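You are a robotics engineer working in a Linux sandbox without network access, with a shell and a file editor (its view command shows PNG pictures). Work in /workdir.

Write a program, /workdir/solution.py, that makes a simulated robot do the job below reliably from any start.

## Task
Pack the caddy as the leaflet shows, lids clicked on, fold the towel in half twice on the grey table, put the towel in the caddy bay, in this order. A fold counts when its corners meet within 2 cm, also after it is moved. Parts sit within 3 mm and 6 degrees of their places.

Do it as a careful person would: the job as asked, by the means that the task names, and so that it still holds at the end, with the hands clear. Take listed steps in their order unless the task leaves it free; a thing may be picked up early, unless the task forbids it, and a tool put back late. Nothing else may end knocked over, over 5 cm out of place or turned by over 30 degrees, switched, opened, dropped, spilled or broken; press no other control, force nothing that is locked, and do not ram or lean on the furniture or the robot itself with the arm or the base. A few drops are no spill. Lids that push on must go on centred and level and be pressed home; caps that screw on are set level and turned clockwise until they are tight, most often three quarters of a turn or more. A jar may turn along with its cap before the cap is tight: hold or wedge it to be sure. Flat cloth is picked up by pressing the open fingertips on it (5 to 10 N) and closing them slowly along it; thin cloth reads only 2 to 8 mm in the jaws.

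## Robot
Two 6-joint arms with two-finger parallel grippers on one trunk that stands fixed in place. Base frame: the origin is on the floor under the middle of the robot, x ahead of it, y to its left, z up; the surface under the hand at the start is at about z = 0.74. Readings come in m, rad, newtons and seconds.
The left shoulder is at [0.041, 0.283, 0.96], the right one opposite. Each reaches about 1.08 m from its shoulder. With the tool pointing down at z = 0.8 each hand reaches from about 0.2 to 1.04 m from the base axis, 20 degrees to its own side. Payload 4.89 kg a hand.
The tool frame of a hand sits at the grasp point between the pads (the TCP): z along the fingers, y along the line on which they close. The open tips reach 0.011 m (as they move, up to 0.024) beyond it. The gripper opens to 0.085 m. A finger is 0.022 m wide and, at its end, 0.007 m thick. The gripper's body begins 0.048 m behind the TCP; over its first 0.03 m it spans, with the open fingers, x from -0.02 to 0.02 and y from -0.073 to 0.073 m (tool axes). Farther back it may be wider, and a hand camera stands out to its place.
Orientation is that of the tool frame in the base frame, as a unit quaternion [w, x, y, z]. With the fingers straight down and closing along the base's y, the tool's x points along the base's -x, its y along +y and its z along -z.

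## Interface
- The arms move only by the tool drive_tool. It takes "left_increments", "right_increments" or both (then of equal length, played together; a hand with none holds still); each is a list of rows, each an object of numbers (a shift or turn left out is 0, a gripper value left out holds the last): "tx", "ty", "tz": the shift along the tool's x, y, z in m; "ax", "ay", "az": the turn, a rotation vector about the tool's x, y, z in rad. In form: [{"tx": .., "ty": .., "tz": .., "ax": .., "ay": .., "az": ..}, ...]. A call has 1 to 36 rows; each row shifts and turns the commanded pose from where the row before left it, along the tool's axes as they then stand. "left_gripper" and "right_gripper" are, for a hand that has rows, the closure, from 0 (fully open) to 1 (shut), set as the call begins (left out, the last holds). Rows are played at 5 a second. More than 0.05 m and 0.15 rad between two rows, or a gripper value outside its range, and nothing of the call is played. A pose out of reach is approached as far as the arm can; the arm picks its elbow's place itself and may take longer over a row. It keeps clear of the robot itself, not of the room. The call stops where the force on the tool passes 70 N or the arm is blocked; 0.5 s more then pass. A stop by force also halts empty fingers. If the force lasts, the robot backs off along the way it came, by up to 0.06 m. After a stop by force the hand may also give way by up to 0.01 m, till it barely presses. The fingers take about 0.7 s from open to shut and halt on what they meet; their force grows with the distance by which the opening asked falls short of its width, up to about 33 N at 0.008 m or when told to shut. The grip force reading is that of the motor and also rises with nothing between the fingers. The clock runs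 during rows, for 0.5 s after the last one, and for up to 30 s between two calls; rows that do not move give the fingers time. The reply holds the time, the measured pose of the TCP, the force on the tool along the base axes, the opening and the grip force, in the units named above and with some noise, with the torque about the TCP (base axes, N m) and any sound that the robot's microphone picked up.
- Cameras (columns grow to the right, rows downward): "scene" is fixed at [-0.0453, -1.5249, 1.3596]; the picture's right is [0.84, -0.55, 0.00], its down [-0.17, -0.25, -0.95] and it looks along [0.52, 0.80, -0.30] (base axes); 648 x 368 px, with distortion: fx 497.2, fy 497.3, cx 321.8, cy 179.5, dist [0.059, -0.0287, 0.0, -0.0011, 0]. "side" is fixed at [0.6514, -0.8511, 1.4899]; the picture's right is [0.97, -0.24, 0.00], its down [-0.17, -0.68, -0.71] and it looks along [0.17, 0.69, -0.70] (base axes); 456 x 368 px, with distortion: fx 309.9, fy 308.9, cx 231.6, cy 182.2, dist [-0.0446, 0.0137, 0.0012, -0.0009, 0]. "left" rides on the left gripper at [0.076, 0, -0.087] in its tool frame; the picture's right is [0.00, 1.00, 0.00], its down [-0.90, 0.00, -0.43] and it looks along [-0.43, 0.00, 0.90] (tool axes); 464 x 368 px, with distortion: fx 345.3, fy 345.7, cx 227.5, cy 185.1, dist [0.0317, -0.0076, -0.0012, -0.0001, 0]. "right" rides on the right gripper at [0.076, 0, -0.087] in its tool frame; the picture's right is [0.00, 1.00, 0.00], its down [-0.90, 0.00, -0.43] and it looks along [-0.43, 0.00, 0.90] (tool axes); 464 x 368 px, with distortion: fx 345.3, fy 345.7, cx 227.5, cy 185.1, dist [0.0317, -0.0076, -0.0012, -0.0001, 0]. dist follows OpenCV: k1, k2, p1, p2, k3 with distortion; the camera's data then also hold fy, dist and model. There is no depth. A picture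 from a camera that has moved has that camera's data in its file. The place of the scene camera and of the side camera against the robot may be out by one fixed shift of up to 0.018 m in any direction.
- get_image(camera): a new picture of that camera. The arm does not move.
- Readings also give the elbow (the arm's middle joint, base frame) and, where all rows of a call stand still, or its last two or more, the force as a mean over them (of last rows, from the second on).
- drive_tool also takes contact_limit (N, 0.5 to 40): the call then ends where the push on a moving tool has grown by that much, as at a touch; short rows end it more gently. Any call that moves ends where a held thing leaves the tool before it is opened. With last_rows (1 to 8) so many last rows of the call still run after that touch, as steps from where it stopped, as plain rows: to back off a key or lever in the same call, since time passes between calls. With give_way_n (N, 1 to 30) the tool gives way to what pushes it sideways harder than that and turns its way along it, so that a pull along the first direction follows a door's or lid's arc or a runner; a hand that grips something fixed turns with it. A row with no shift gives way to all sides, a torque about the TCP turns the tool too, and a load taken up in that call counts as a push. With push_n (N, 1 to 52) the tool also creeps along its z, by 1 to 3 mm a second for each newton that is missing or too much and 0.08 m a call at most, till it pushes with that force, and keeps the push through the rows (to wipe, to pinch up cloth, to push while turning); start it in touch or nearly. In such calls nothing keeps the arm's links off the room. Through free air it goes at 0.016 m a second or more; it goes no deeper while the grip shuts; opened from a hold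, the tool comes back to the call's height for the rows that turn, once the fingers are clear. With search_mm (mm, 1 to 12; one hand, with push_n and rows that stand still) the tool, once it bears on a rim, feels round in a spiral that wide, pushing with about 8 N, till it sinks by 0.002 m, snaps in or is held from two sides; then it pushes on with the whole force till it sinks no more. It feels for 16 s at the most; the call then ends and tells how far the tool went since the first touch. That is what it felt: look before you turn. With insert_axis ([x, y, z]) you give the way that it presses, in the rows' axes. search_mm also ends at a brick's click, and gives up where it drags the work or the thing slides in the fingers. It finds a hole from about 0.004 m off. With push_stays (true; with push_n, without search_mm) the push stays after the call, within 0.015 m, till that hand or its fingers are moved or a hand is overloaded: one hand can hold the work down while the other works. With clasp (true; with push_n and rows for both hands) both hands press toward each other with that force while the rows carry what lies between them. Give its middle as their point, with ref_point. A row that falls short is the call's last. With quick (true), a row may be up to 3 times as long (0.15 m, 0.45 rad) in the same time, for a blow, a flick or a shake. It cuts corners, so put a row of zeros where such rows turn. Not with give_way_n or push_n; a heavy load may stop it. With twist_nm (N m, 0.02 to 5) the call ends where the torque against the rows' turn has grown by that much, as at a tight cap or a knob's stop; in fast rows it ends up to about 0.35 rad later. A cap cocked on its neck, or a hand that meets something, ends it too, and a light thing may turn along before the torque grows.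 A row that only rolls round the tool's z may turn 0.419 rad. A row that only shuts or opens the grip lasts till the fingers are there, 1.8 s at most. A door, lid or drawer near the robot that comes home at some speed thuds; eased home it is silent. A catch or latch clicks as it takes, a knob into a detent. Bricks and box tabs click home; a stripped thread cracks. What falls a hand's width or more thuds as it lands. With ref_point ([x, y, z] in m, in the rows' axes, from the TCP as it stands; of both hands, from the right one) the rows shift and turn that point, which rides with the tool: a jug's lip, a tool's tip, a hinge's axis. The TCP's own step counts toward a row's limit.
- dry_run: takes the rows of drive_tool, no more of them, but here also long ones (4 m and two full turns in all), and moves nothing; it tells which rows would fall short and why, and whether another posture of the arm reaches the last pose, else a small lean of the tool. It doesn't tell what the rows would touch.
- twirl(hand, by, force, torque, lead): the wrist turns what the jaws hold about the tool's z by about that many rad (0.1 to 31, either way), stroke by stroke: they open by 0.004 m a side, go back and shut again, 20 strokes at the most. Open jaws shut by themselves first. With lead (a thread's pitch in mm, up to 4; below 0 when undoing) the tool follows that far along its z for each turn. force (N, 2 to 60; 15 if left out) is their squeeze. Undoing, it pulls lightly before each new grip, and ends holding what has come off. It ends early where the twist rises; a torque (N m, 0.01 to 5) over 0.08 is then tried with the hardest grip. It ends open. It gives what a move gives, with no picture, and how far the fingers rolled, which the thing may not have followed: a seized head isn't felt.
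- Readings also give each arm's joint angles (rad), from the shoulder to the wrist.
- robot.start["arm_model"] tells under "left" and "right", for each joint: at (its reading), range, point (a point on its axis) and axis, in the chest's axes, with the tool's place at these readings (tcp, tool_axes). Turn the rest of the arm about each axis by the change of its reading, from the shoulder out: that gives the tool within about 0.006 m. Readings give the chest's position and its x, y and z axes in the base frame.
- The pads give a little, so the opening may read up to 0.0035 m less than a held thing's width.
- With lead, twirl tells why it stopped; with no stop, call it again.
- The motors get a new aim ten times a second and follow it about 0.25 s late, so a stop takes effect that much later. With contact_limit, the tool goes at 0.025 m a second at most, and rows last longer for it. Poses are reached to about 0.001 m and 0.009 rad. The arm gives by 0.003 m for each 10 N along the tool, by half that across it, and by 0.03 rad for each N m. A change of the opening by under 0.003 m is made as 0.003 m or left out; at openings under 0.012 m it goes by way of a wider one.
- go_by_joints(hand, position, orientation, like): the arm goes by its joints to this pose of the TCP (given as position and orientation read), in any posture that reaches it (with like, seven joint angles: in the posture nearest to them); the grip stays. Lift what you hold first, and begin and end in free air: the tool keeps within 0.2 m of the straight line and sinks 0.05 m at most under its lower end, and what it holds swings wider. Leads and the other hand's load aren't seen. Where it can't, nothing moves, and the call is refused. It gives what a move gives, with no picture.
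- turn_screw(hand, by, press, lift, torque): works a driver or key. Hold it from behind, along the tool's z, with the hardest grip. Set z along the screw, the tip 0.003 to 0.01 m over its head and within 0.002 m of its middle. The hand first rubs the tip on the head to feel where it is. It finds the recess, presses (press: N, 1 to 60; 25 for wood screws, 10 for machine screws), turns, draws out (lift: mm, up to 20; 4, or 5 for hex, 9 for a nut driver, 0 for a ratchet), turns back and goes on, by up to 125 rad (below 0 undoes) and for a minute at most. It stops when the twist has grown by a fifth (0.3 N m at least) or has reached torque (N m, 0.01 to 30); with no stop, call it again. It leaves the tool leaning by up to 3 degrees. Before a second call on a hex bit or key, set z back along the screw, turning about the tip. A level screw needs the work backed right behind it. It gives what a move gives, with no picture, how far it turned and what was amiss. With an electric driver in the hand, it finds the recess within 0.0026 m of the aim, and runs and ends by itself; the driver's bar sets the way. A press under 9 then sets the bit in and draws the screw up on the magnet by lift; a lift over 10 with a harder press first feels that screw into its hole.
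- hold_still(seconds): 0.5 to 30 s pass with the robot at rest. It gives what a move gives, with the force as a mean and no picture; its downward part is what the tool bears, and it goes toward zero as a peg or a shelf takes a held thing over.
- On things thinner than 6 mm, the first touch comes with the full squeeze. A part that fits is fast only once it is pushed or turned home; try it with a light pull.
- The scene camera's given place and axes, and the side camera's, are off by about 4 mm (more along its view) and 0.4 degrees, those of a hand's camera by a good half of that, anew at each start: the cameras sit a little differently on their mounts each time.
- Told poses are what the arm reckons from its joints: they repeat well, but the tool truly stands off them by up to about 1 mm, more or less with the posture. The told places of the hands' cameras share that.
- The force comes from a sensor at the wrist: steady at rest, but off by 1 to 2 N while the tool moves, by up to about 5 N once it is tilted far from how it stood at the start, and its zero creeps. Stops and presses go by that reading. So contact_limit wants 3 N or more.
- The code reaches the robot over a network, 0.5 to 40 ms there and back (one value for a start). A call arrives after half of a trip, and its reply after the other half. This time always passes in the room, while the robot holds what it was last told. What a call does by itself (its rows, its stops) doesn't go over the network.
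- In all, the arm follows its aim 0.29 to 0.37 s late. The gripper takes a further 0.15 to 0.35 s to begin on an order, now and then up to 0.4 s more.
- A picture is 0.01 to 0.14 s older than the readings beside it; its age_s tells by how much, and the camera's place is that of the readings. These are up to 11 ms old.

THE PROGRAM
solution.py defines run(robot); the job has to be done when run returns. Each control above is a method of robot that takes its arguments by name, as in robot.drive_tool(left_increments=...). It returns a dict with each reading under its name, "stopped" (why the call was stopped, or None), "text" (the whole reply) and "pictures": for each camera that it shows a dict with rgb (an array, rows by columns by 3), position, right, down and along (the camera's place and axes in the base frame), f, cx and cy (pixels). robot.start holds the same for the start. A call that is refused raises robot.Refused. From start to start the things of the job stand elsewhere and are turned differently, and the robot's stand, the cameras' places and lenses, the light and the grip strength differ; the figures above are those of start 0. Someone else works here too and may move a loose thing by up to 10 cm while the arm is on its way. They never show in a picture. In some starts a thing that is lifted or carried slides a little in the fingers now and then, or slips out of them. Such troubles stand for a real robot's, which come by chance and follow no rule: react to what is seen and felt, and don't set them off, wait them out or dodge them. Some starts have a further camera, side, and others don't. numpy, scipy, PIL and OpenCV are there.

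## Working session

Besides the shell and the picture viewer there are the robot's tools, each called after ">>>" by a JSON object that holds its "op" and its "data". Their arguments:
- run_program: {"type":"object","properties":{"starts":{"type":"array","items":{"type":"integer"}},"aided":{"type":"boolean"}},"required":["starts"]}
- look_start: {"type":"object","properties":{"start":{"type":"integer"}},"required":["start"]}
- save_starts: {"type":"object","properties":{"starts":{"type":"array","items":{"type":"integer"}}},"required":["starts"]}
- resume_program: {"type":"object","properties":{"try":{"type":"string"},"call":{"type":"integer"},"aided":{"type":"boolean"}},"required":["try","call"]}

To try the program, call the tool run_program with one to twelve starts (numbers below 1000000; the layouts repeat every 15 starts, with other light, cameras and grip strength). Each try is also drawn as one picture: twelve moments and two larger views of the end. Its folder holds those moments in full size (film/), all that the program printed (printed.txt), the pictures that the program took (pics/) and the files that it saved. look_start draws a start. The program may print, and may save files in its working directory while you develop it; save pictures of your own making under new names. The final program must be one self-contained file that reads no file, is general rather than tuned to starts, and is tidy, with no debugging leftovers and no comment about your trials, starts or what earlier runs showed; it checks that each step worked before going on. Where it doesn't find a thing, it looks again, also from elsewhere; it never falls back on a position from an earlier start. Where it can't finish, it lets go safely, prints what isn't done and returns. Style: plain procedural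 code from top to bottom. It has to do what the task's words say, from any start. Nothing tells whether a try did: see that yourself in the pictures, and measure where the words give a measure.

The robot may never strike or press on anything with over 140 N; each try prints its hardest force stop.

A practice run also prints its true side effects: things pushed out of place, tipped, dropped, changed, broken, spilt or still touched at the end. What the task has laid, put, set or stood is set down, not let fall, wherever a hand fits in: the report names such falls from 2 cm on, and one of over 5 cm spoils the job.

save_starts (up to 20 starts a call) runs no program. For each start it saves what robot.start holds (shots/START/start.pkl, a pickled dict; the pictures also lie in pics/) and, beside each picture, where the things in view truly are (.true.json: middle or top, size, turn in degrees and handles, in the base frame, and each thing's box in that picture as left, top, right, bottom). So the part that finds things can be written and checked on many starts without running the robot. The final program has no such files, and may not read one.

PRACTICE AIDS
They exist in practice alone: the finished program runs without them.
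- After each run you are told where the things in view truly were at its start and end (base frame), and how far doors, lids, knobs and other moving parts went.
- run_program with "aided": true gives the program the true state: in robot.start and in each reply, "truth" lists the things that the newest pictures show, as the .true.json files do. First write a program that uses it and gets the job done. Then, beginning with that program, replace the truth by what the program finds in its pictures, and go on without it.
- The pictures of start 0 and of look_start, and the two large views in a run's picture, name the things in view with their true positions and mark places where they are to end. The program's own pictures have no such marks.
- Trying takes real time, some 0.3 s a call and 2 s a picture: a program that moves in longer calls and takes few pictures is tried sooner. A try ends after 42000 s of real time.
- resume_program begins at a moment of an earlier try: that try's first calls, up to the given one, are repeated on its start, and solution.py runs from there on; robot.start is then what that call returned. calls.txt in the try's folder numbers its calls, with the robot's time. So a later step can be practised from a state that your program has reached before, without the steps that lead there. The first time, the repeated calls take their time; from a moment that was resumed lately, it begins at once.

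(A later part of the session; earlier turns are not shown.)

View /workdir/v/e48.png

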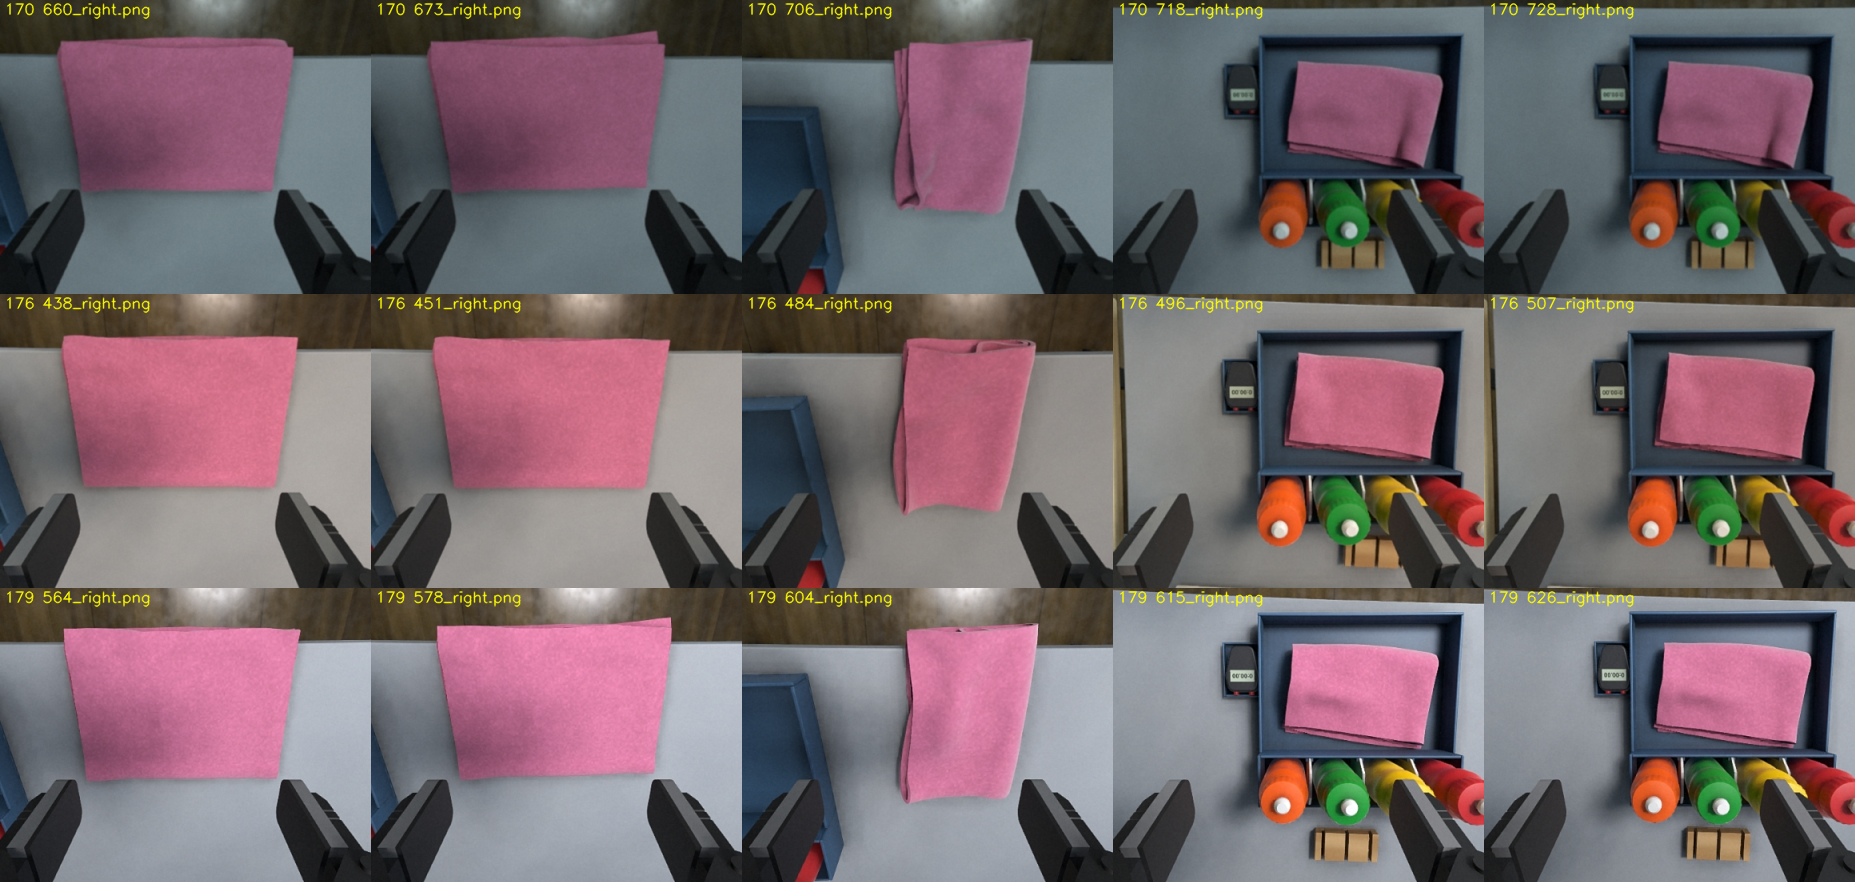

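```bash
cd /workdir && ls && wc -l src/*
```

```text
__pycache__
build.sh
cases.py
cases19.py
diag.py
e1.py
e10.py
e11.py
e2.py
e3.py
e4.py
e5.py
e6.py
e7.py
e8.py
e9.py
e_towel_033.py
e_towel_flatten.py
e_towel_looped.py
e_towel_turnover.py
emb.py
ev33.py
ev46.py
ev48.py
fake.py
final.py
final_026.py
final_033.py
final_046.py
final_048.py
final_before_wrap.py
geo.py
lint.py
mont.py
noted.py
off.py
pics
pk.py
runs
shots
solution.py
src
src_bak_019
src_bak_020
src_bak_021
src_bak_022
src_bak_024
src_bak_026
src_bak_033
src_bak_046
src_bak_047
src_bak_048
src_v1
start0
sub.py
t_152.py
t_152b.py
t_164.py
t_164b.py
t_164c.py
t_164d.py
t_acc.py
t_bp.py
t_bp2.py
t_bp3.py
t_c.py
t_cb.py
t_chk.py
t_cm.py
t_dr.py
t_e.py
t_ear.py
t_ear2.py
t_ear3.py
t_f.py
t_fc.py
t_fc2.py
t_fl.py
t_g.py
t_h.py
t_h2.py
t_hv.py
t_j.py
t_k.py
t_l.py
t_loop.py
t_m.py
t_model.py
t_n.py
t_o.py
t_old.py
t_pack.py
t_pd.py
t_plan.py
t_q.py
t_r.py
t_s.py
t_seize.py
t_sp.py
t_sp2.py
t_towel.py
t_u.py
t_v.py
t_vis.py
t_w.py
t_x.py
t_y.py
t_z.py
tc.py
tl.sh
v
   216 src/a_head.py
   105 src/b_motion.py
   521 src/c_vision.py
   344 src/d2_rescue.py
   106 src/d3_steps.py
   648 src/d_pack.py
    76 src/dev.py
   508 src/e_towel.py
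    19 src/x1.py
    14 src/x10.py
    64 src/x11.py
    16 src/x12.py
    20 src/x13.py
    12 src/x14.py
    20 src/x15.py
    22 src/x16.py
    20 src/x17.py
    49 src/x18.py
    63 src/x19.py
    23 src/x2.py
    15 src/x20.py
    71 src/x3.py
    36 src/x4.py
    11 src/x5.py
    84 src/x6.py
    21 src/x7.py
    29 src/x8.py
    17 src/x9.py
    62 src/x_base.py
     2 src/x_st.py
    26 src/z_run.py
  3240 total
```

```bash
cd /workdir && cat src/e_towel.py
```

```text
# ---------------------------------------------------------------- handling cloth

def cloth_pose(hand, point, height, yaw, lean=(0.0, 0.0), opening=0.004):
    """The pose with the fingertips at a height over a table point, leaning outward as far as the reach needs."""
    pose = np.array([*point[:2], TABLE + height, *lean, yaw])
    outward = unit(pose[:2] - PAN_AXIS[hand][:2])
    for _ in range(50):
        if spare_reach(hand, backed(pose, tip_reach(opening))) >= 0.012:
            break
        pose[3:5] += DEGREE * outward
    return within_reach(hand, backed(pose, tip_reach(opening)), 0.008)


def level_pose(point, height, roll, opening):
    """The nearly level pose, one finger over the other, with the lower fingertip at a height over a table point."""
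    middle = np.array([*point, TABLE + height]) + opening / 2 * np.array([np.cos(LEVEL), 0.0, np.sin(LEVEL)])
    return backed(np.array([*middle, LEVEL, 0.0, roll]), tip_reach(opening))


def holding_hem(hem, roll, layers=0, opening=AJAR):
    """The pose of a hand that has the towel's hem between its fingers, over so many layers of cloth."""
    return level_pose(hem + (HEM_DEPTH, 0.0), 0.0105 + layers * LAYER, roll, opening)


def over(hand, height):
    """The hand's pose with the fingertips at least this high."""
    return cloth_pose(hand, tips_of(hand), max(height, tips_of(hand)[2] - TABLE), pose_of(hand)[5])


def stand_by(hand):
    """Where a hand waits while the other works on the towel."""
    return pose_at((0.47, state["middle"] + 0.05 + SIDE[hand] * 0.4, 1.02), -SIDE[hand] * 55 * DEGREE, 20 * DEGREE)


def alone(hand, *poses, opening=FULL_OPENING):
    """Bring one empty hand through poses over the towel while the other stands by."""
    other = HANDS[hand == "left"]
    move_hands({hand: [over(hand, 0.2), *poses], other: [over(other, 0.2)] + [stand_by(other)] * len(poses)},
               openings={hand: opening, other: FULL_OPENING}, rest=1)


def survey(hand, point, height, tilt=0.0):
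    """One hand's view of the towel from over a point."""
    alone(hand, cloth_pose(hand, np.array(point), height, 0.0, (tilt, 0.0)))
    return look(hand)


def nudge(hand, spot, by):
    """Draw the towel away from the robot, or toward it, with a fingertip."""
    alone(hand, *(cloth_pose(hand, spot, height, 0.0) for height in (0.07, 0.03)), opening=0.0)
    feel(hand, cloth_pose(hand, spot, -0.001, 0.0), 4.0)
    follow({hand: [shifted(pose_of(hand), (by, 0.0, 0.0))]}, step=0.006, push_n=5)


def edge_near(hand, point, way, aside):
    """Where the hand's camera sees the towel's edge stand out farthest against a direction, near a point."""
    points, seen = towel_outline(look(hand))
    ahead, across = relative((*point, bearing(way)), points).T
    near = seen & (np.abs(ahead) < 0.045) & (np.abs(across) < aside)
    if not near.any():
        raise Trouble("the towel isn't where it was seen")
    return points[near & (ahead < ahead[near].min() + 0.0015)].mean(0)


def pinch(hand, point, way, about, bite, aside=0.03):
    """Pinch the towel at a point of its edge: one finger holds it down while the other sweeps the edge up against it.

    The way leads into the cloth, and the hand's yaw stays near the one given.
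    """
    opening, yaw = bite + 0.016, about + wrapped(bearing(way) - np.pi / 2 - about, np.pi)
    move(hand, over(hand, 0.13), cloth_pose(hand, point, 0.13, yaw), opening=FULL_OPENING, rest=1)
    edge = edge_near(hand, point, way, aside)
    note("close look", (edge - point) * 1000)

    def jaws(width, height, tilt=0.0):
        return cloth_pose(hand, edge + (bite - width / 2 * np.cos(tilt)) * way, height - width / 2 * np.sin(tilt),
                          yaw, tilt * way, width)

    move(hand, jaws(opening, 0.06), jaws(opening, 0.04), opening=opening)
    if not feel(hand, jaws(opening, 0.016), 6.0, 0.005):
        feel(hand, jaws(opening, -0.001), 6.0, 0.003)
    thick = tips_of(hand)[2] - TABLE
    note("pressed", thick, reading(hand, "force"))
    for width in np.linspace(opening, 0.0, 5)[int(thick < 0.0045):]:
        tilt = np.arcsin(np.clip((thick - 0.002) / (width + 0.007), 0.0, 0.4))
        follow({hand: [jaws(width, thick, tilt)]}, rest=1, push_n=7, openings={hand: width})
    state["pinching"].add(hand)
    peek("pinched")
    check_grips()


def take_hem(hems, rolls, opening):
    """Grip the towel by its faces where its hem overhangs the table: the lower finger goes under it and lifts it."""
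    edge, paths = state["edge"] - 0.005, {}
    for hand, (x, y) in hems.items():
        stops = ((x - 0.04, 0.03), (x - 0.035, -0.034), (edge, -0.034))
        paths[hand] = [over(hand, 0.12), cloth_pose(hand, (edge - 0.02, y), 0.14, rolls[hand], (LEVEL / 2, 0.0)),
                       *(level_pose((ahead, y), height, rolls[hand], opening) for ahead, height in stops)]
    move_hands(paths, openings=dict.fromkeys(hems, opening), step=0.03, rest=1)
    peek("under")
    move_hands({hand: [level_pose((edge, hem[1]), 0.0105, rolls[hand], opening),
                       holding_hem(hem, rolls[hand], opening=opening)] for hand, hem in hems.items()}, step=0.012)
    wait(hems, 1, AJAR)
    move_hands({hand: [holding_hem(hem, rolls[hand])] for hand, hem in hems.items()})
    wait(hems, 1, 0.0)
    state["pinching"] |= set(hems)
    peek("clasped", list(hems))
    check_grips()


def leave_hem(hands):
    state["pinching"] -= set(hands)
    wait(hands, 1, AJAR)
    peek("opened")
    move_hands({hand: [shifted(pose_of(hand), (-0.055, 0.0, 0.0))] for hand in hands}, step=0.014)


def check_grips():
    note("holding", [(hand, reading(hand, "opening"), reading(hand, "force")) for hand in state["pinching"]])
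    if any(reading(hand, "opening") < 0.001 for hand in state["pinching"]):
        raise Trouble("the towel isn't in the fingers")


def haul(paths, step=0.04, rest=0):
    """Move the hands that hold the towel."""
    if not follow(paths, step=step, rest=rest):
        raise Trouble("the towel slipped or caught: " + state["reply"]["stopped"])
    check_grips()


def unpinch(hands, away=(0.0, 0.0, 0.03), opening=0.05):
    state["pinching"] -= set(hands)
    wait(hands, 1, opening)
    move_hands({hand: [shifted(pose_of(hand), away)] for hand in hands}, step=0.015)


def lay_off():
    """Lay the towel on the table from whichever hand still holds it."""
    holding = [hand for hand in HANDS if hand in state["pinching"] and reading(hand, "opening") > 0.001][:1]
    for hand in state["pinching"] - set(holding):
        set_jaws(hand, 0.05)
    state["pinching"] = set(holding)
    for hand in holding:
        other, y = HANDS[hand == "left"], state["middle"]
        move(other, over(other, 0.2), stand_by(other))
        move(hand, over(hand, 0.5), cloth_pose(hand, (0.76, y - 0.04), 0.5, 0.0),
             cloth_pose(hand, (0.76, y + 0.22), 0.03, 0.0))
        unpinch([hand])


def abreast(span, y, yaws, stops):
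    """Paths for both hands side by side; each stop is an x, a height and a tilt away from the robot."""
    return {hand: [cloth_pose(hand, (x, y + SIDE[hand] * span / 2), height, yaw * DEGREE, (tilt * DEGREE, 0.0))
                   for x, height, tilt in stops] for hand, yaw in zip(HANDS, yaws)}


def drape(span, drop, y, yaws, hems, height):
    """Holding two corners a span apart, let the towel hang before the table, then draw it out over the edge.

    The hems are the x at which its lower end is to lie, on the left and on the right.
    """
    haul({hand: [over(hand, 0.12)] for hand in HANDS})
    edge, top = state["edge"], max(drop + 0.03, 0.34)
    haul(abreast(span, y, yaws, [(edge + 0.05, top, 0), (edge - 0.08, top, 0), (edge - 0.08, drop - 0.1, 0)]), rest=1)
    peek("hang2")
    haul({hand: abreast(span, y, yaws, [(edge + 0.1, drop / 2.5, 0), (hem + drop - 0.05, height + 0.02, 0),
                                        (hem + drop, height, 0)])[hand] for hand, hem in zip(HANDS, hems)}, 0.035)
    peek("draped")


# ---------------------------------------------------------------- spreading the towel

def pull_out(points):
    """Lift the towel out of the caddy by its middle and lay it on the table."""
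    caddy = state["caddy"]
    spot = placed(caddy, np.clip(relative(caddy, points.mean(0)), (-0.05, -0.085), (0.02, 0.085)))
    alone("right", *(cloth_pose("right", spot, height, caddy[2]) for height in (0.25, 0.08)), opening=0.06)
    feel("right", cloth_pose("right", spot, 0.004, caddy[2], opening=0.06), 6.0)
    for width in (0.04, 0.02, 0.0):
        wait(["right"], 2, width, push_n=7)
    state["pinching"].add("right")
    haul({"right": [over("right", 0.08), cloth_pose("right", spot - (0.04, 0.0), 0.5, 0.0)]}, 0.02)
    lay_off()


def inward(points, tip):
    """The way into the cloth from a corner of its outline."""
    return unit(unit(points[np.abs(length(points - tip) - 0.03) < 0.005] - tip).mean(0))


def flaw(corner):
    """How unlike a flat corner of the towel a corner of its outline is."""
    return abs(corner["angle"] - 88 * DEGREE) / 3 + 150 * corner["crooked"]


def first_corner(points, seen):
    """The tip to take the towel up by, and the way into the cloth: a flat corner, well in reach and not yet tried.

    One that hangs over the table's edge is drawn onto the table.
    """
    edge = state["edge"]

    def cost(corner):
        x, tried = corner["tip"][0], sum(length(corner["tip"] - tip) < 0.03 for tip in state["tried"])
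        return flaw(corner) + 0.3 * (x < edge + 0.008) + 15 * max(0.0, x - 0.9) + 0.5 * tried

    for _ in range(3):
        corners = towel_corners(points, seen)
        note("heap corners", [(corner["tip"], round(corner["angle"] / DEGREE), round(flaw(corner), 2), round(cost(corner), 2)) for corner in sorted(corners, key=cost)])
        tip = min(corners, key=cost)["tip"] if corners else points[np.argmax(points[:, 1])]
        if tip[0] > edge + 0.008:
            state["tried"].append(tip)
            return tip, inward(points, tip)
        nudge("left", np.maximum(tip + 0.12 * inward(points, tip), (edge + 0.03, -np.inf)), edge + 0.045 - tip[0])
        note("dragged", tip)
        points, seen = towel_outline(survey("left", (edge + 0.03, points[:, 1].mean()), 0.48))
    raise Trouble("no corner of the towel comes to lie on the table")


def trail():
    """Let the towel hang from the left hand and draw it out along the table; gives its outline and its trailing end."""
    y, here = state["middle"] + 0.06, tips_of("left")
    move("right", stand_by("right"))
    haul({"left": [over("left", 0.06), cloth_pose("left", (0.72, here[1] - 0.08), DIAGONAL + 0.01, 0.0),
                   cloth_pose("left", (0.7, y - 0.18), DIAGONAL + 0.01, 0.0)]}, rest=3)
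    haul({"left": [cloth_pose("left", (0.7, y - 0.16), DIAGONAL - 0.05, 0.0),
                   cloth_pose("left", (0.72, y - 0.07), DIAGONAL - 0.08, 0.0),
                   cloth_pose("left", (0.8, y + 0.25), 0.11, 0.0), cloth_pose("left", (0.82, y + 0.32), 0.04, 0.0)]})
    move("right", cloth_pose("right", (0.66, y - 0.07), 0.28, 0.0), rest=1)
    points, seen = towel_outline(look("right"))
    peek("trailed")
    return points, points[np.argmax(length(points - tips_of("left")[:2]) * seen)]


def lay_triangle(points, tip):
    """With the trailing end in the right hand, drape the towel over its diagonal.

    Gives its outline then, and the corners that lie clear on the robot's side of the diagonal, from the left hand on.
    """
    span = DIAGONAL - 2 * BITE - 0.018
    pinch("right", tip, inward(points, tip), 30 * DEGREE, BITE)
    drape(span, 0.21, state["middle"] + span / 2 - 0.11, (-30, 30), [state["edge"] + 0.05] * 2, 0.012)
    unpinch(["right"])
    held = tips_of("left")
    haul({"left": [cloth_pose("left", held, 0.02, 0.0, (0.0, -20 * DEGREE))],
          "right": [cloth_pose("right", (0.66, held[1] - 0.24), 0.28, 0.0)]}, rest=1)
    wait(["right"], 1, FULL_OPENING)
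    points, seen = towel_outline(look("right"))
    note("triangle corners", [(corner["tip"], length(corner["tip"] - held[:2]), round(corner["angle"] / DEGREE), round(flaw(corner), 2)) for corner in towel_corners(points, seen)])
    tips = [corner["tip"] for corner in towel_corners(points, seen) if flaw(corner) < 0.4
            and abs(corner["angle"] - np.pi / 2) < 12 * DEGREE
            and state["edge"] + 0.008 < corner["tip"][0] < held[0] - 0.1]
    return points, sorted(tips, key=lambda tip: length(tip - held[:2]))


def spread(points, seen):
    """Find two corners across the towel, from them the two of a short side, and lay it out by those.

    The short side must belong to the triangle's upper flap; under that flap it is bent and looks shorter.
    """
    tip, way = first_corner(points, seen)
    for _ in range(5):
        pinch("left", tip, way, 45 * DEGREE, BITE)
        points, tip = trail()
        note("trail length", length(tip - tips_of("left")[:2]), tip)
        if length(tip - tips_of("left")[:2]) > DIAGONAL - BITE - 0.04:
            points, tips = lay_triangle(points, tip)
            note("beneath", [length(tip - tips_of("left")[:2]) for tip in tips])
            if tips and 0.228 < length(tips[0] - tips_of("left")[:2]) < 0.27:
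                break
            points, tip = (points, tips[-1]) if tips else trail()
        way = inward(points, tip)
        unpinch(["left"])
        move("right", stand_by("right"))
    else:
        raise Trouble("can't make out a short side of the towel")
    inset, hem = BITE / np.sqrt(2), state["edge"] - OVERHANG - 0.002
    pinch("right", tips[0], inward(points, tips[0]), 60 * DEGREE, BITE)
    drape(TOWEL_WIDTH - 2 * inset - 0.006, TOWEL_LENGTH - inset, state["middle"], (60, 70), (hem - 0.014, hem), 0.012)
    unpinch(HANDS)


# ---------------------------------------------------------------- folding

def lies_open(points):
    """Whether the towel lies spread out, with a short side along the table's edge."""
    left, right = (points[np.argmax(points @ (-1, SIDE[hand]))] for hand in HANDS)
    area = cv2.contourArea(points.astype(np.float32)) / (TOWEL_LENGTH * TOWEL_WIDTH)
    note("near corners", left, right, length(left - right), "area", area)
    off = np.abs((left + right) / 2 - (state["edge"] - OVERHANG, state["middle"]))
    return (area > 0.72 and abs(length(left - right) - TOWEL_WIDTH + 0.01) < 0.03 and abs(left[0] - right[0]) < 0.045
            and np.all(off < (0.06, 0.05)))


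def overhanging_corners():
    """See to it that the near hem of the open towel hangs flat and a little over the table's edge; gives its corners.

    It is seen aslant from the front, so that a hem that droops looks as long as it is.
    """
    edge = state["edge"]
    for allowed in (0.007, 0.007, 0.009, 0.011, 0.013, 0.013):
        outline = towel_outline(survey("right", (edge - 0.16, state["middle"] + 0.005), 0.22, 15 * DEGREE))
        corners = {hand: square_corner(*outline, (-1, SIDE[hand])) + (0.005, 0.0) for hand in HANDS}
        note("hem corners", corners)
        peek("hem", ["right"])
        misses = np.array([edge - OVERHANG - 0.008 - corners[hand][0] for hand in HANDS])
        if max(np.abs(misses).max(), np.ptp(misses)) < allowed:
            if max(missing_tip(*outline, (-1, SIDE[hand])) for hand in HANDS) > 0.0175:
                raise Trouble("a corner of the towel is turned in")
            return corners
        for hand, miss in zip(HANDS, misses):
            if abs(miss) > 0.0035:
                leading = max(edge + (0.3 if miss > 0 else 0.02 - miss), corners[hand][0] + 0.02)
                nudge(hand, (leading, corners[hand][1] - SIDE[hand] * 0.03), miss)
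    raise Trouble("the towel's hem doesn't come to lie over the table's edge")


def first_fold():
    """Take the near corners, draw the towel out by them, and bring them back over the other two."""
    corners = overhanging_corners()
    y, edge, span = state["middle"], state["edge"], TOWEL_WIDTH - 2 * HEM_INSET
    take_hem({hand: corners[hand] - (0.0, SIDE[hand] * HEM_INSET) for hand in HANDS}, ROLLS, 0.065)
    longer = np.zeros(2)
    for allowed in (0.006, 0.008, 0.011):
        drape(span, TOWEL_LENGTH - HEM_DEPTH - 0.008, y, (-90, 90), edge - OVERHANG + 0.008 + longer, 0.035)
        haul(abreast(span, y, (-90, 90), [(edge + 0.3, 0.07, 0), (edge + 0.2, 0.125, 0), (edge + 0.125, 0.125, 0),
                                          (edge + 0.06, 0.1, 15), (edge + 0.015, 0.055, 40)]), 0.03, 1)
        seen = [(*towel_outline(look(hand)), (-1, SIDE[hand])) for hand in HANDS]
        if max(missing_tip(*corner) for corner in seen) > 0.013:
            raise Trouble("a corner of the towel is turned in")
        left, right = lower = np.array([square_corner(*corner, 0.03) for corner in seen])
        note("lower corners", lower.tolist())
        peek("back")
        misses = edge - OVERHANG - lower[:, 0]
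        longer += np.clip(misses, -0.03, 0.03)
        if (max(np.abs(misses).max(), np.ptp(misses)) < allowed
                and abs(left[1] - right[1] - TOWEL_WIDTH - 0.003) < 0.014):
            break
    else:
        raise Trouble("the towel doesn't come to lie straight")
    y, xs = right[1] + TOWEL_WIDTH / 2 + 0.001, lower[:, 0] + 0.002 - np.clip(longer, -0.008, 0.008)
    haul({hand: [holding_hem(np.array([x, y + SIDE[hand] * span / 2]), ROLLS[hand], 1)] for hand, x in zip(HANDS, xs)},
         0.015, 1)
    peek("over")
    leave_hem(HANDS)


def folded_corners(view, folds, facing=0.0, z=TABLE + LAYER):
    """Check the folded towel and give its outline's corners: near right, far right, far left, near left.

    Its hems lie at the near end when one faces along the heading given.
    """
    points, seen = towel_outline(view, z)
    frame = (0.0, 0.0, facing + wrapped(cv2.minAreaRect(points.astype(np.float32))[2] * DEGREE - facing, np.pi / 2))
    corners = placed(frame, [square_corner(relative(frame, points), seen, way)
                             for way in ((-1, -1), (1, -1), (1, 1), (-1, 1))])
    sides, width = length(corners - np.roll(corners, -1, 0)), TOWEL_WIDTH / folds
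    ways = unit(corners[[1, 3]] - corners[0])
    ledges = [ledge(view, z, corners[0], *pair) for pair in (ways, ways[::-1])]
    note("rectangle", sides, "ledges", np.array(ledges), "angle", wrapped(frame[2] - facing) / DEGREE)
    if np.any(np.abs(sides - (0.213, width + 0.008, 0.213, width - 0.007)) > (0.02, 0.025, 0.02, 0.03)):
        raise Trouble("the towel isn't folded in half")
    if np.hypot(*ledges) > 0.018:
        raise Trouble("the towel's corners don't meet")
    return corners


def uncurl(corners):
    """Bend the corner that is to end on top against its droop, so that it lies flat once it is turned over."""
    hem = corners[3] - (0.011, 0.01)
    move("right", over("right", 0.3))
    with suppress(Trouble):
        take_hem({"left": hem}, {"left": np.pi / 2}, 0.07)
        level = pose_of("left")
        bent = cloth_pose("left", hem + (HEM_DEPTH + 0.006, 0.0), 0.012, np.pi / 2, (-5 * DEGREE, 0.0))
        for pose in (bent, level):
            haul({"left": [pose]}, 0.02, 1)
    leave_hem(["left"])


def second_fold(corners):
    """Turn the left half of the folded towel over onto the right half, like a page."""
    near_right, far_right, far_left, near_left = corners
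    leftward, away = unit(near_left - near_right), unit(far_left - near_left)
    inset, depth = 0.036, 0.022
    move("right", over("right", 0.3))
    take_hem({"left": near_left - inset * leftward}, {"left": np.pi / 2}, 0.07)
    if reading("left", "opening") > 0.00525:
        leave_hem(["left"])
        inset += 0.016
        take_hem({"left": near_left - inset * leftward}, {"left": np.pi / 2}, 0.07)
    for bite in (0.04, 0.046, 0.052):
        pinch("right", far_left - depth * away, -leftward, 0.0, bite, 0.006)
        if reading("right", "opening") > 0.0055:
            break
        unpinch(["right"], opening=bite + 0.025)
    else:
        raise Trouble("can't pinch both layers of the towel")
    goals = {"left": holding_hem(near_right + (inset + 0.008) * leftward - 0.004 * away, -np.pi / 2, 2),
             "right": cloth_pose("right", far_right - depth * away + (bite - 0.005) * leftward, 0.024,
                                 pose_of("right")[5], 15 * DEGREE * leftward)}
    paths = {}
    for hand, goal in goals.items():
        start = pose_of(hand)
        bow = np.array([-0.008 * (hand == "right"), 0.0, 0.39 * abs(goal[1] - start[1]), 0.0, 0.0, 0.0])
        paths[hand] = []
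        for angle in np.linspace(0, np.pi, 13)[1:]:
            pose = start + (1 - np.cos(angle)) / 2 * (goal - start) + np.sin(angle) * bow
            pose[5] = start[5] + angle / np.pi * (goal - start)[5]
            paths[hand].append(pose)
    haul(paths, rest=1)
    peek("over")
    unpinch(["right"], (*(-0.055 * leftward), 0.02), bite + 0.01)
    move("right", over("right", 0.15))
    peek("far let go", ["right"])
    leave_hem(["left"])


def stow_towel(corners):
    """Take the folded towel by its hem and draw it over the wall into the bay, the same side up."""
    caddy, inset = state["caddy"], 0.03
    take_hem({"right": corners[0] + inset * unit(corners[3] - corners[0])}, {"right": -np.pi / 2}, 0.08)
    if reading("right", "opening") < 0.0079:
        raise Trouble("not all four layers of the towel reach its corner")
    y, lean = tips_of("right")[1], 40 * DEGREE * heading(caddy[2] + np.pi / 2)

    def in_bay(along, height, share):
        point = placed(caddy, (TOWEL_WIDTH / 4 - 0.005 - inset, along))
        return cloth_pose("right", point, height, caddy[2], share * lean)

    low = 0.02
    while clearance(obstacles(), "right", in_bay(-0.073, low, 1.0), 0.032) < 0.003:
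        low += 0.002
    note("low", low)
    haul({"right": [cloth_pose("right", (state["edge"] + 0.025, y), 0.09, -np.pi / 2, (45 * DEGREE, 0.0)),
                    cloth_pose("right", (state["edge"] + 0.085, y), 0.21, -np.pi / 2),
                    in_bay(max(relative(caddy, (0.7, y))[1], 0.22), 0.22, 0.0)]}, 0.03, 1)
    stops = [(0.19, 0.2, 0.2), (0.1, 0.16, 0.6), (0.03, 0.12, 0.9), (-0.04, low + 0.025, 1.0), (-0.073, low, 1.0)]
    haul({"right": [in_bay(*stop) for stop in stops]}, 0.02, 1)
    peek("in bay")
    state["pinching"] = set()
    wait(["right"], 1, 0.032)
    move("right", raised(backed(pose_of("right"), 0.05), 0.005), step=0.012)


def corners_in_bay():
    """Check that the towel lies folded within the bay, and give its outline's corners."""
    caddy, z = state["caddy"], TABLE + 4 * LAYER
    view = view_from(pose_at((*placed(caddy, (0.095, -0.09)), 1.06), caddy[2], -20 * DEGREE))
    peek("end", ["right"])
    corners = folded_corners(view, 2, caddy[2] + np.pi / 2, z)
    if np.any(np.abs(relative(caddy, towel_outline(view, z)[0])) > (0.106, 0.146)):
        raise Trouble("the towel hangs over the bay's wall")
    return corners


def press_together(corners, cover):
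    """Press the towel's four corners onto each other with the shut fingers, clear of the bottles and the bay's wall."""
    caddy = state["caddy"]
    across, along = relative(caddy, corners[0]) + (0.0105 - cover, cover - 0.007)
    spot, lean = placed(caddy, (min(across, 0.077), max(along, -0.107))), 15 * DEGREE * heading(caddy[2])
    high, near, low = (cloth_pose("right", spot, height, caddy[2], lean, 0.0) for height in (0.2, 0.06, 0.004))
    move("right", high, near, opening=0.0, rest=2)
    feel("right", low, 20.0)
    note("pressed", tips_of("right")[2] - TABLE, reading("right", "force"))
    move("right", near, high, step=0.02)


def towel_on_table():
    """See where the towel lies, and get it out of the caddy if it is in there; gives the y of its middle."""
    for hand in sorted(HANDS, key=lambda hand: -tips_of(hand)[2]):
        lookout = overview_pose(hand) if hand == "left" else above_caddy()
        move(hand, over(hand, 0.2), lookout, opening=FULL_OPENING, rest=1)
    points = find_towel(look("right"), 0.01)
    if points is not None and np.all(np.abs(relative(state["caddy"], points)) < (0.085, 0.13), axis=1).sum() > 15:
        pull_out(points)
        peek("pulled out")
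        return state["middle"] + 0.05
    points = find_towel(look("left"), 0.01)
    if points is None:
        points = search_for("towel", lambda view: find_towel(view, 0.01))
    return points[:, 1].mean()


def fold_and_stow():
    state["middle"] = y = max(0.02, placed(state["caddy"], [(-0.096, 0.1375), (0.165, 0.1375)])[:, 1].max() + 0.24)
    state.update(towel=[], tried=[])
    x = state["edge"] + 0.03
    for setbacks in range(9):
        try:
            lay_off()
            outline = towel_outline(survey("left", (x, towel_on_table()), 0.48))
            peek("survey", ["left"])
            if setbacks % 3 == 2 or not lies_open(outline[0]):
                spread(*outline)
                if not lies_open(towel_outline(survey("left", (x, y), 0.48))[0]):
                    raise Trouble("the towel doesn't lie open")
            first_fold()
            uncurl(folded_corners(survey("right", (x, y), 0.24), 1))
            second_fold(folded_corners(survey("right", (x, y), 0.24), 1))
            stow_towel(folded_corners(survey("right", (x, y - 0.12), 0.2), 2))
            for cover in (0.009, 0.006):
                press_together(corners_in_bay(), cover)
            corners_in_bay()
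            return
        except Trouble as trouble:
            print("Trying again:", trouble)
    raise Trouble("gave up on the towel after several tries")
```

```bash
cd /workdir && cat ev48.py; echo ------; sed -n 1,40p t_164.py; echo ------; cat mont.py; echo -----; ls runs | tail -30; ls runs/048_start170 runs/048_start170/pics | head -150
```

```text
import numpy as np
D={168:([[.859,-.375],[.862,-.443],[.865,-.511]],[.715,-.613],[[.856,-.341],[.861,-.409],[.864,-.475],[.866,-.546]],[[0.798,-0.555,0.76],[0.799,-0.553,0.753],[0.802,-0.55,0.747],[0.795,-0.547,0.767]]),
169:([[.864,-.38],[.864,-.448],[.865,-.517]],[.711,-.613],[[.864,-.346],[.864,-.415],[.864,-.484],[.865,-.552]],[[0.799,-0.555,0.76],[0.797,-0.552,0.753],[0.8,-0.547,0.747],[0.795,-0.561,0.765]]),
170:([[.869,-.242],[.87,-.31],[.869,-.378]],[.712,-.475],[[.869,-.208],[.87,-.276],[.87,-.345],[.87,-.413]],[[0.807,-0.41,0.747],[0.787,-0.41,0.765],[0.787,-0.4,0.759],[0.8,-0.408,0.756]]),
171:([[.872,-.258],[.869,-.326],[.864,-.394]],[.702,-.478],[[.875,-.224],[.872,-.292],[.866,-.362],[.861,-.427]],[[0.792,-0.421,0.768],[0.802,-0.424,0.747],[0.8,-0.425,0.753],[0.794,-0.423,0.763]]),
172:([[.871,-.295],[.871,-.363],[.87,-.431]],[.716,-.525],[[.871,-.262],[.871,-.328],[.869,-.398],[.87,-.465]],[[0.799,-0.476,0.758],[0.797,-0.468,0.752],[0.8,-0.469,0.747],[0.801,-0.472,0.768]]),
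173:([[.859,-.33],[.855,-.398],[.851,-.466]],[.689,-.551],[[.862,-.297],[.857,-.365],[.852,-.431],[.847,-.501]],[[0.774,-0.502,0.764],[0.778,-0.496,0.749],[0.775,-0.492,0.754],[0.776,-0.491,0.759]]),
174:([[.843,-.428],[.845,-.496],[.845,-.564]],[.692,-.662],[[.844,-.394],[.846,-.463],[.846,-.529],[.845,-.598]],[[0.78,-0.607,0.76],[0.772,-0.602,0.753],[0.778,-0.596,0.747],[0.778,-0.604,0.767]]),
175:([[.859,-.275],[.858,-.342],[.856,-.41]],[.7,-.503],[[.86,-.24],[.857,-.309],[.857,-.375],[.855,-.446]],[[0.782,-0.447,0.759],[0.788,-0.439,0.752],[0.789,-0.441,0.747],[0.781,-0.452,0.766]]),
176:([[.865,-.233],[.867,-.301],[.87,-.369]],[.719,-.471],[[.864,-.2],[.866,-.267],[.868,-.334],[.872,-.404]],[[0.793,-0.4,0.766],[0.806,-0.404,0.747],[0.803,-0.408,0.752],[0.778,-0.371,0.757]]),
177:([[.842,-.286],[.85,-.354],[.858,-.422]],[.715,-.533],[[.838,-.253],[.844,-.32],[.854,-.389],[.861,-.454]],[[0.789,-0.464,0.759],[0.8,-0.466,0.754],[0.797,-0.463,0.747],[0.791,-0.456,0.766]]),
178:([[.861,-.366],[.86,-.434],[.859,-.501]],[.703,-.595],[[.86,-.332],[.86,-.4],[.859,-.468],[.858,-.535]],[[0.783,-0.534,0.759],[0.791,-0.531,0.753],[0.792,-0.535,0.747],[0.789,-0.536,0.765]]),
179:([[.85,-.238],[.852,-.305],[.854,-.373]],[.703,-.473],[[.848,-.205],[.852,-.271],[.853,-.34],[.853,-.406]],[[0.792,-0.409,0.747],[0.778,-0.41,0.763],[0.771,-0.413,0.759],[0.786,-0.415,0.754]])}
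for s,(dv,w,b,c) in D.items():
    dv,w,b,c=map(np.array,(dv,w,b,c))
    v=dv[0]-dv[2]; v/=np.linalg.norm(v); u=np.array([v[1],-v[0]]); m=dv.mean(0)
    be=[np.linalg.norm(b[k]-m-(1.5-k)*.068*v)*1000 for k in range(4)]
    we=np.linalg.norm(w-(m+(-.0253-.1286)*u-.1635*v))*1000
    d=c[:,None]-c; o=c[np.argsort(c[:,2])]
    print(s,'bottles',np.round(be,1),'watch %.1f'%we,'corners xy %.1f  3d %.1f'%(1000*np.linalg.norm(d[...,:2],axis=-1).max(),1000*np.linalg.norm(d,axis=-1).max()),'layers-bottom',np.round(1000*(o[1:]-o[0])).astype(int).tolist())
------
import json,sys,time,pickle
import numpy as np
exec(open('/workdir/noted.py').read()); np.set_printoptions(precision=4,suppress=True,linewidth=200)
note=print
P='runs/046_start164/pics/'
def view(n):
    j=json.load(open(P+'%03d_right.json'%n)); j['rgb']=cv2.imread(P+'%03d_right.png'%n)[:,:,::-1].copy()
    A=np.array([j['right'],j['down'],j['along']]); C=np.array([[0,1,0],[-.9027,0,-.4303],[-.4303,0,.9027]])
    R=A.T@C; U,_,V=np.linalg.svd(R); R=U@V
    pose=pose_from(np.array(j['position'])-R@(0.076,0,-0.087),R)
    return make_view(j,'right',pose,0.085)
state.update(heard="", white={}, mount={hand: np.zeros(6) for hand in HANDS},racked=[], failed=[], filled=[-.068,0,.068], fallen={}, loose={}, stowed=set(BOTTLES+LIDS[1:]), mouth={}, towel=[], held=None,pinching=set(),edge=.595,order=list(COLOURS))
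state['caddy']=np.array([.723,-.309,2*DEGREE])
state['rack']=np.array([.965,-.31,0])
state['leaflet']=np.array([1.05,-.385,0]); state['loose'][WATCH]=np.array([.973,-.443,0])
T=LIDS[0]; out=[]
for ns in ((353,355,357,359,361),(374,376,378,381,383),(410,412,414,416,419),(431,433,435,438,440)):
    views=[view(n) for n in ns]
    lie,score=best_lie(views,T,np.array([.89,-.13,.76]),.12); print('score',score,'mid',lie[:3,3],'axis',lie[:3,2])
    lie=at_rest(T,lie); print('  rest',lie[:3,3],lie[:3,2])
    plan=plan_rescue(T,lie); hand,pose,op,w=plan; state['failed'].append(pose)
    b=hand_balls(op)[-8:]; p=pose[:3]+b[:,:3]@tool_axes(pose).T
    print('  ',hand,pose[:3],np.degrees(pose[3:]),op,w,'tips',(p-(0,0,TABLE))[::2].round(4).tolist(),'clear',clearance(obstacles(T),hand,pose,op))
    out.append((views,lie))
pickle.dump((state,out),open('/tmp/l164.pkl','wb'))
print(corners_of('lid')[[0,1,-2,-1]],lid_shape(0))
------
import sys, cv2, numpy as np
def mont(ims, out, cols=3, scale=1.0, labels=None):
    ims=[cv2.imread(i) if isinstance(i,str) else i for i in ims]
    ims=[cv2.resize(i,None,fx=scale,fy=scale,interpolation=cv2.INTER_CUBIC if scale>1 else cv2.INTER_AREA) for i in ims]
    ims=[cv2.cvtColor(i,cv2.COLOR_GRAY2BGR) if i.ndim==2 else i for i in ims]
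    h=max(i.shape[0] for i in ims); w=max(i.shape[1] for i in ims)
    rows=(len(ims)+cols-1)//cols
    M=np.zeros((rows*h,cols*w,3),np.uint8)
    for k,i in enumerate(ims):
        i=i.copy()
        if labels: cv2.putText(i,str(labels[k]),(4,14),cv2.FONT_HERSHEY_SIMPLEX,0.5,(0,255,255),1,cv2.LINE_AA)
        M[k//cols*h:k//cols*h+i.shape[0],k%cols*w:k%cols*w+i.shape[1]]=i
    cv2.imwrite(out,M)
if __name__=='__main__':
    f=sys.argv[4:]
    mont(f,sys.argv[1],int(sys.argv[2]),float(sys.argv[3]),[ '/'.join(x.split('/')[-3::2]) for x in f])
-----
045_start33
045_start4
045_start48
045_start49
045_start64
046_start156
046_start157
046_start158
046_start159
046_start160
046_start161
046_start162
046_start163
046_start164
046_start165
046_start166
046_start167
047_start164
048_start168
048_start169
048_start170
048_start171
048_start172
048_start173
048_start174
048_start175
048_start176
048_start177
048_start178
048_start179
runs/048_start170:
calls.txt
film
film.png
pics
printed.txt
solution.py

runs/048_start170/pics:
000_left.json
000_left.png
000_right.json
000_right.png
000_scene.json
000_scene.png
000_side.json
000_side.png
003_right.json
003_right.png
006_right.json
006_right.png
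008_right.json
008_right.png
011_right.json
011_right.png
013_right.json
013_right.png
016_right.json
016_right.png
018_right.json
018_right.png
020_right.json
020_right.png
022_right.json
022_right.png
025_right.json
025_right.png
028_right.json
028_right.png
037_right.json
037_right.png
047_right.json
047_right.png
049_right.json
049_right.png
058_right.json
058_right.png
070_right.json
070_right.png
073_right.json
073_right.png
080_right.json
080_right.png
091_left.json
091_left.png
093_right.json
093_right.png
096_right.json
096_right.png
098_right.json
098_right.png
110_right.json
110_right.png
116_right.json
116_right.png
117_left.json
117_left.png
119_right.json
119_right.png
122_right.json
122_right.png
133_right.json
133_right.png
138_right.json
138_right.png
139_left.json
139_left.png
142_right.json
142_right.png
144_right.json
144_right.png
153_right.json
153_right.png
159_right.json
159_right.png
160_left.json
160_left.png
162_right.json
162_right.png
164_right.json
164_right.png
173_right.json
173_right.png
178_right.json
178_right.png
193_right.json
193_right.png
194_left.json
194_left.png
197_right.json
197_right.png
199_right.json
199_right.png
205_right.json
205_right.png
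213_left.json
213_left.png
215_right.json
215_right.png
218_right.json
218_right.png
227_right.json
227_right.png
240_left.json
240_left.png
242_right.json
242_right.png
244_right.json
244_right.png
253_right.json
253_right.png
268_left.json
268_left.png
270_right.json
270_right.png
273_left.json
273_left.png
284_right.json
284_right.png
291_right.json
291_right.png
303_right.json
303_right.png
360_right.json
360_right.png
361_left.json
361_left.png
363_right.json
363_right.png
365_right.json
365_right.png
367_right.json
367_right.png
376_right.json
376_right.png
385_right.json
385_right.png
388_right.json
388_right.png
391_right.json
```

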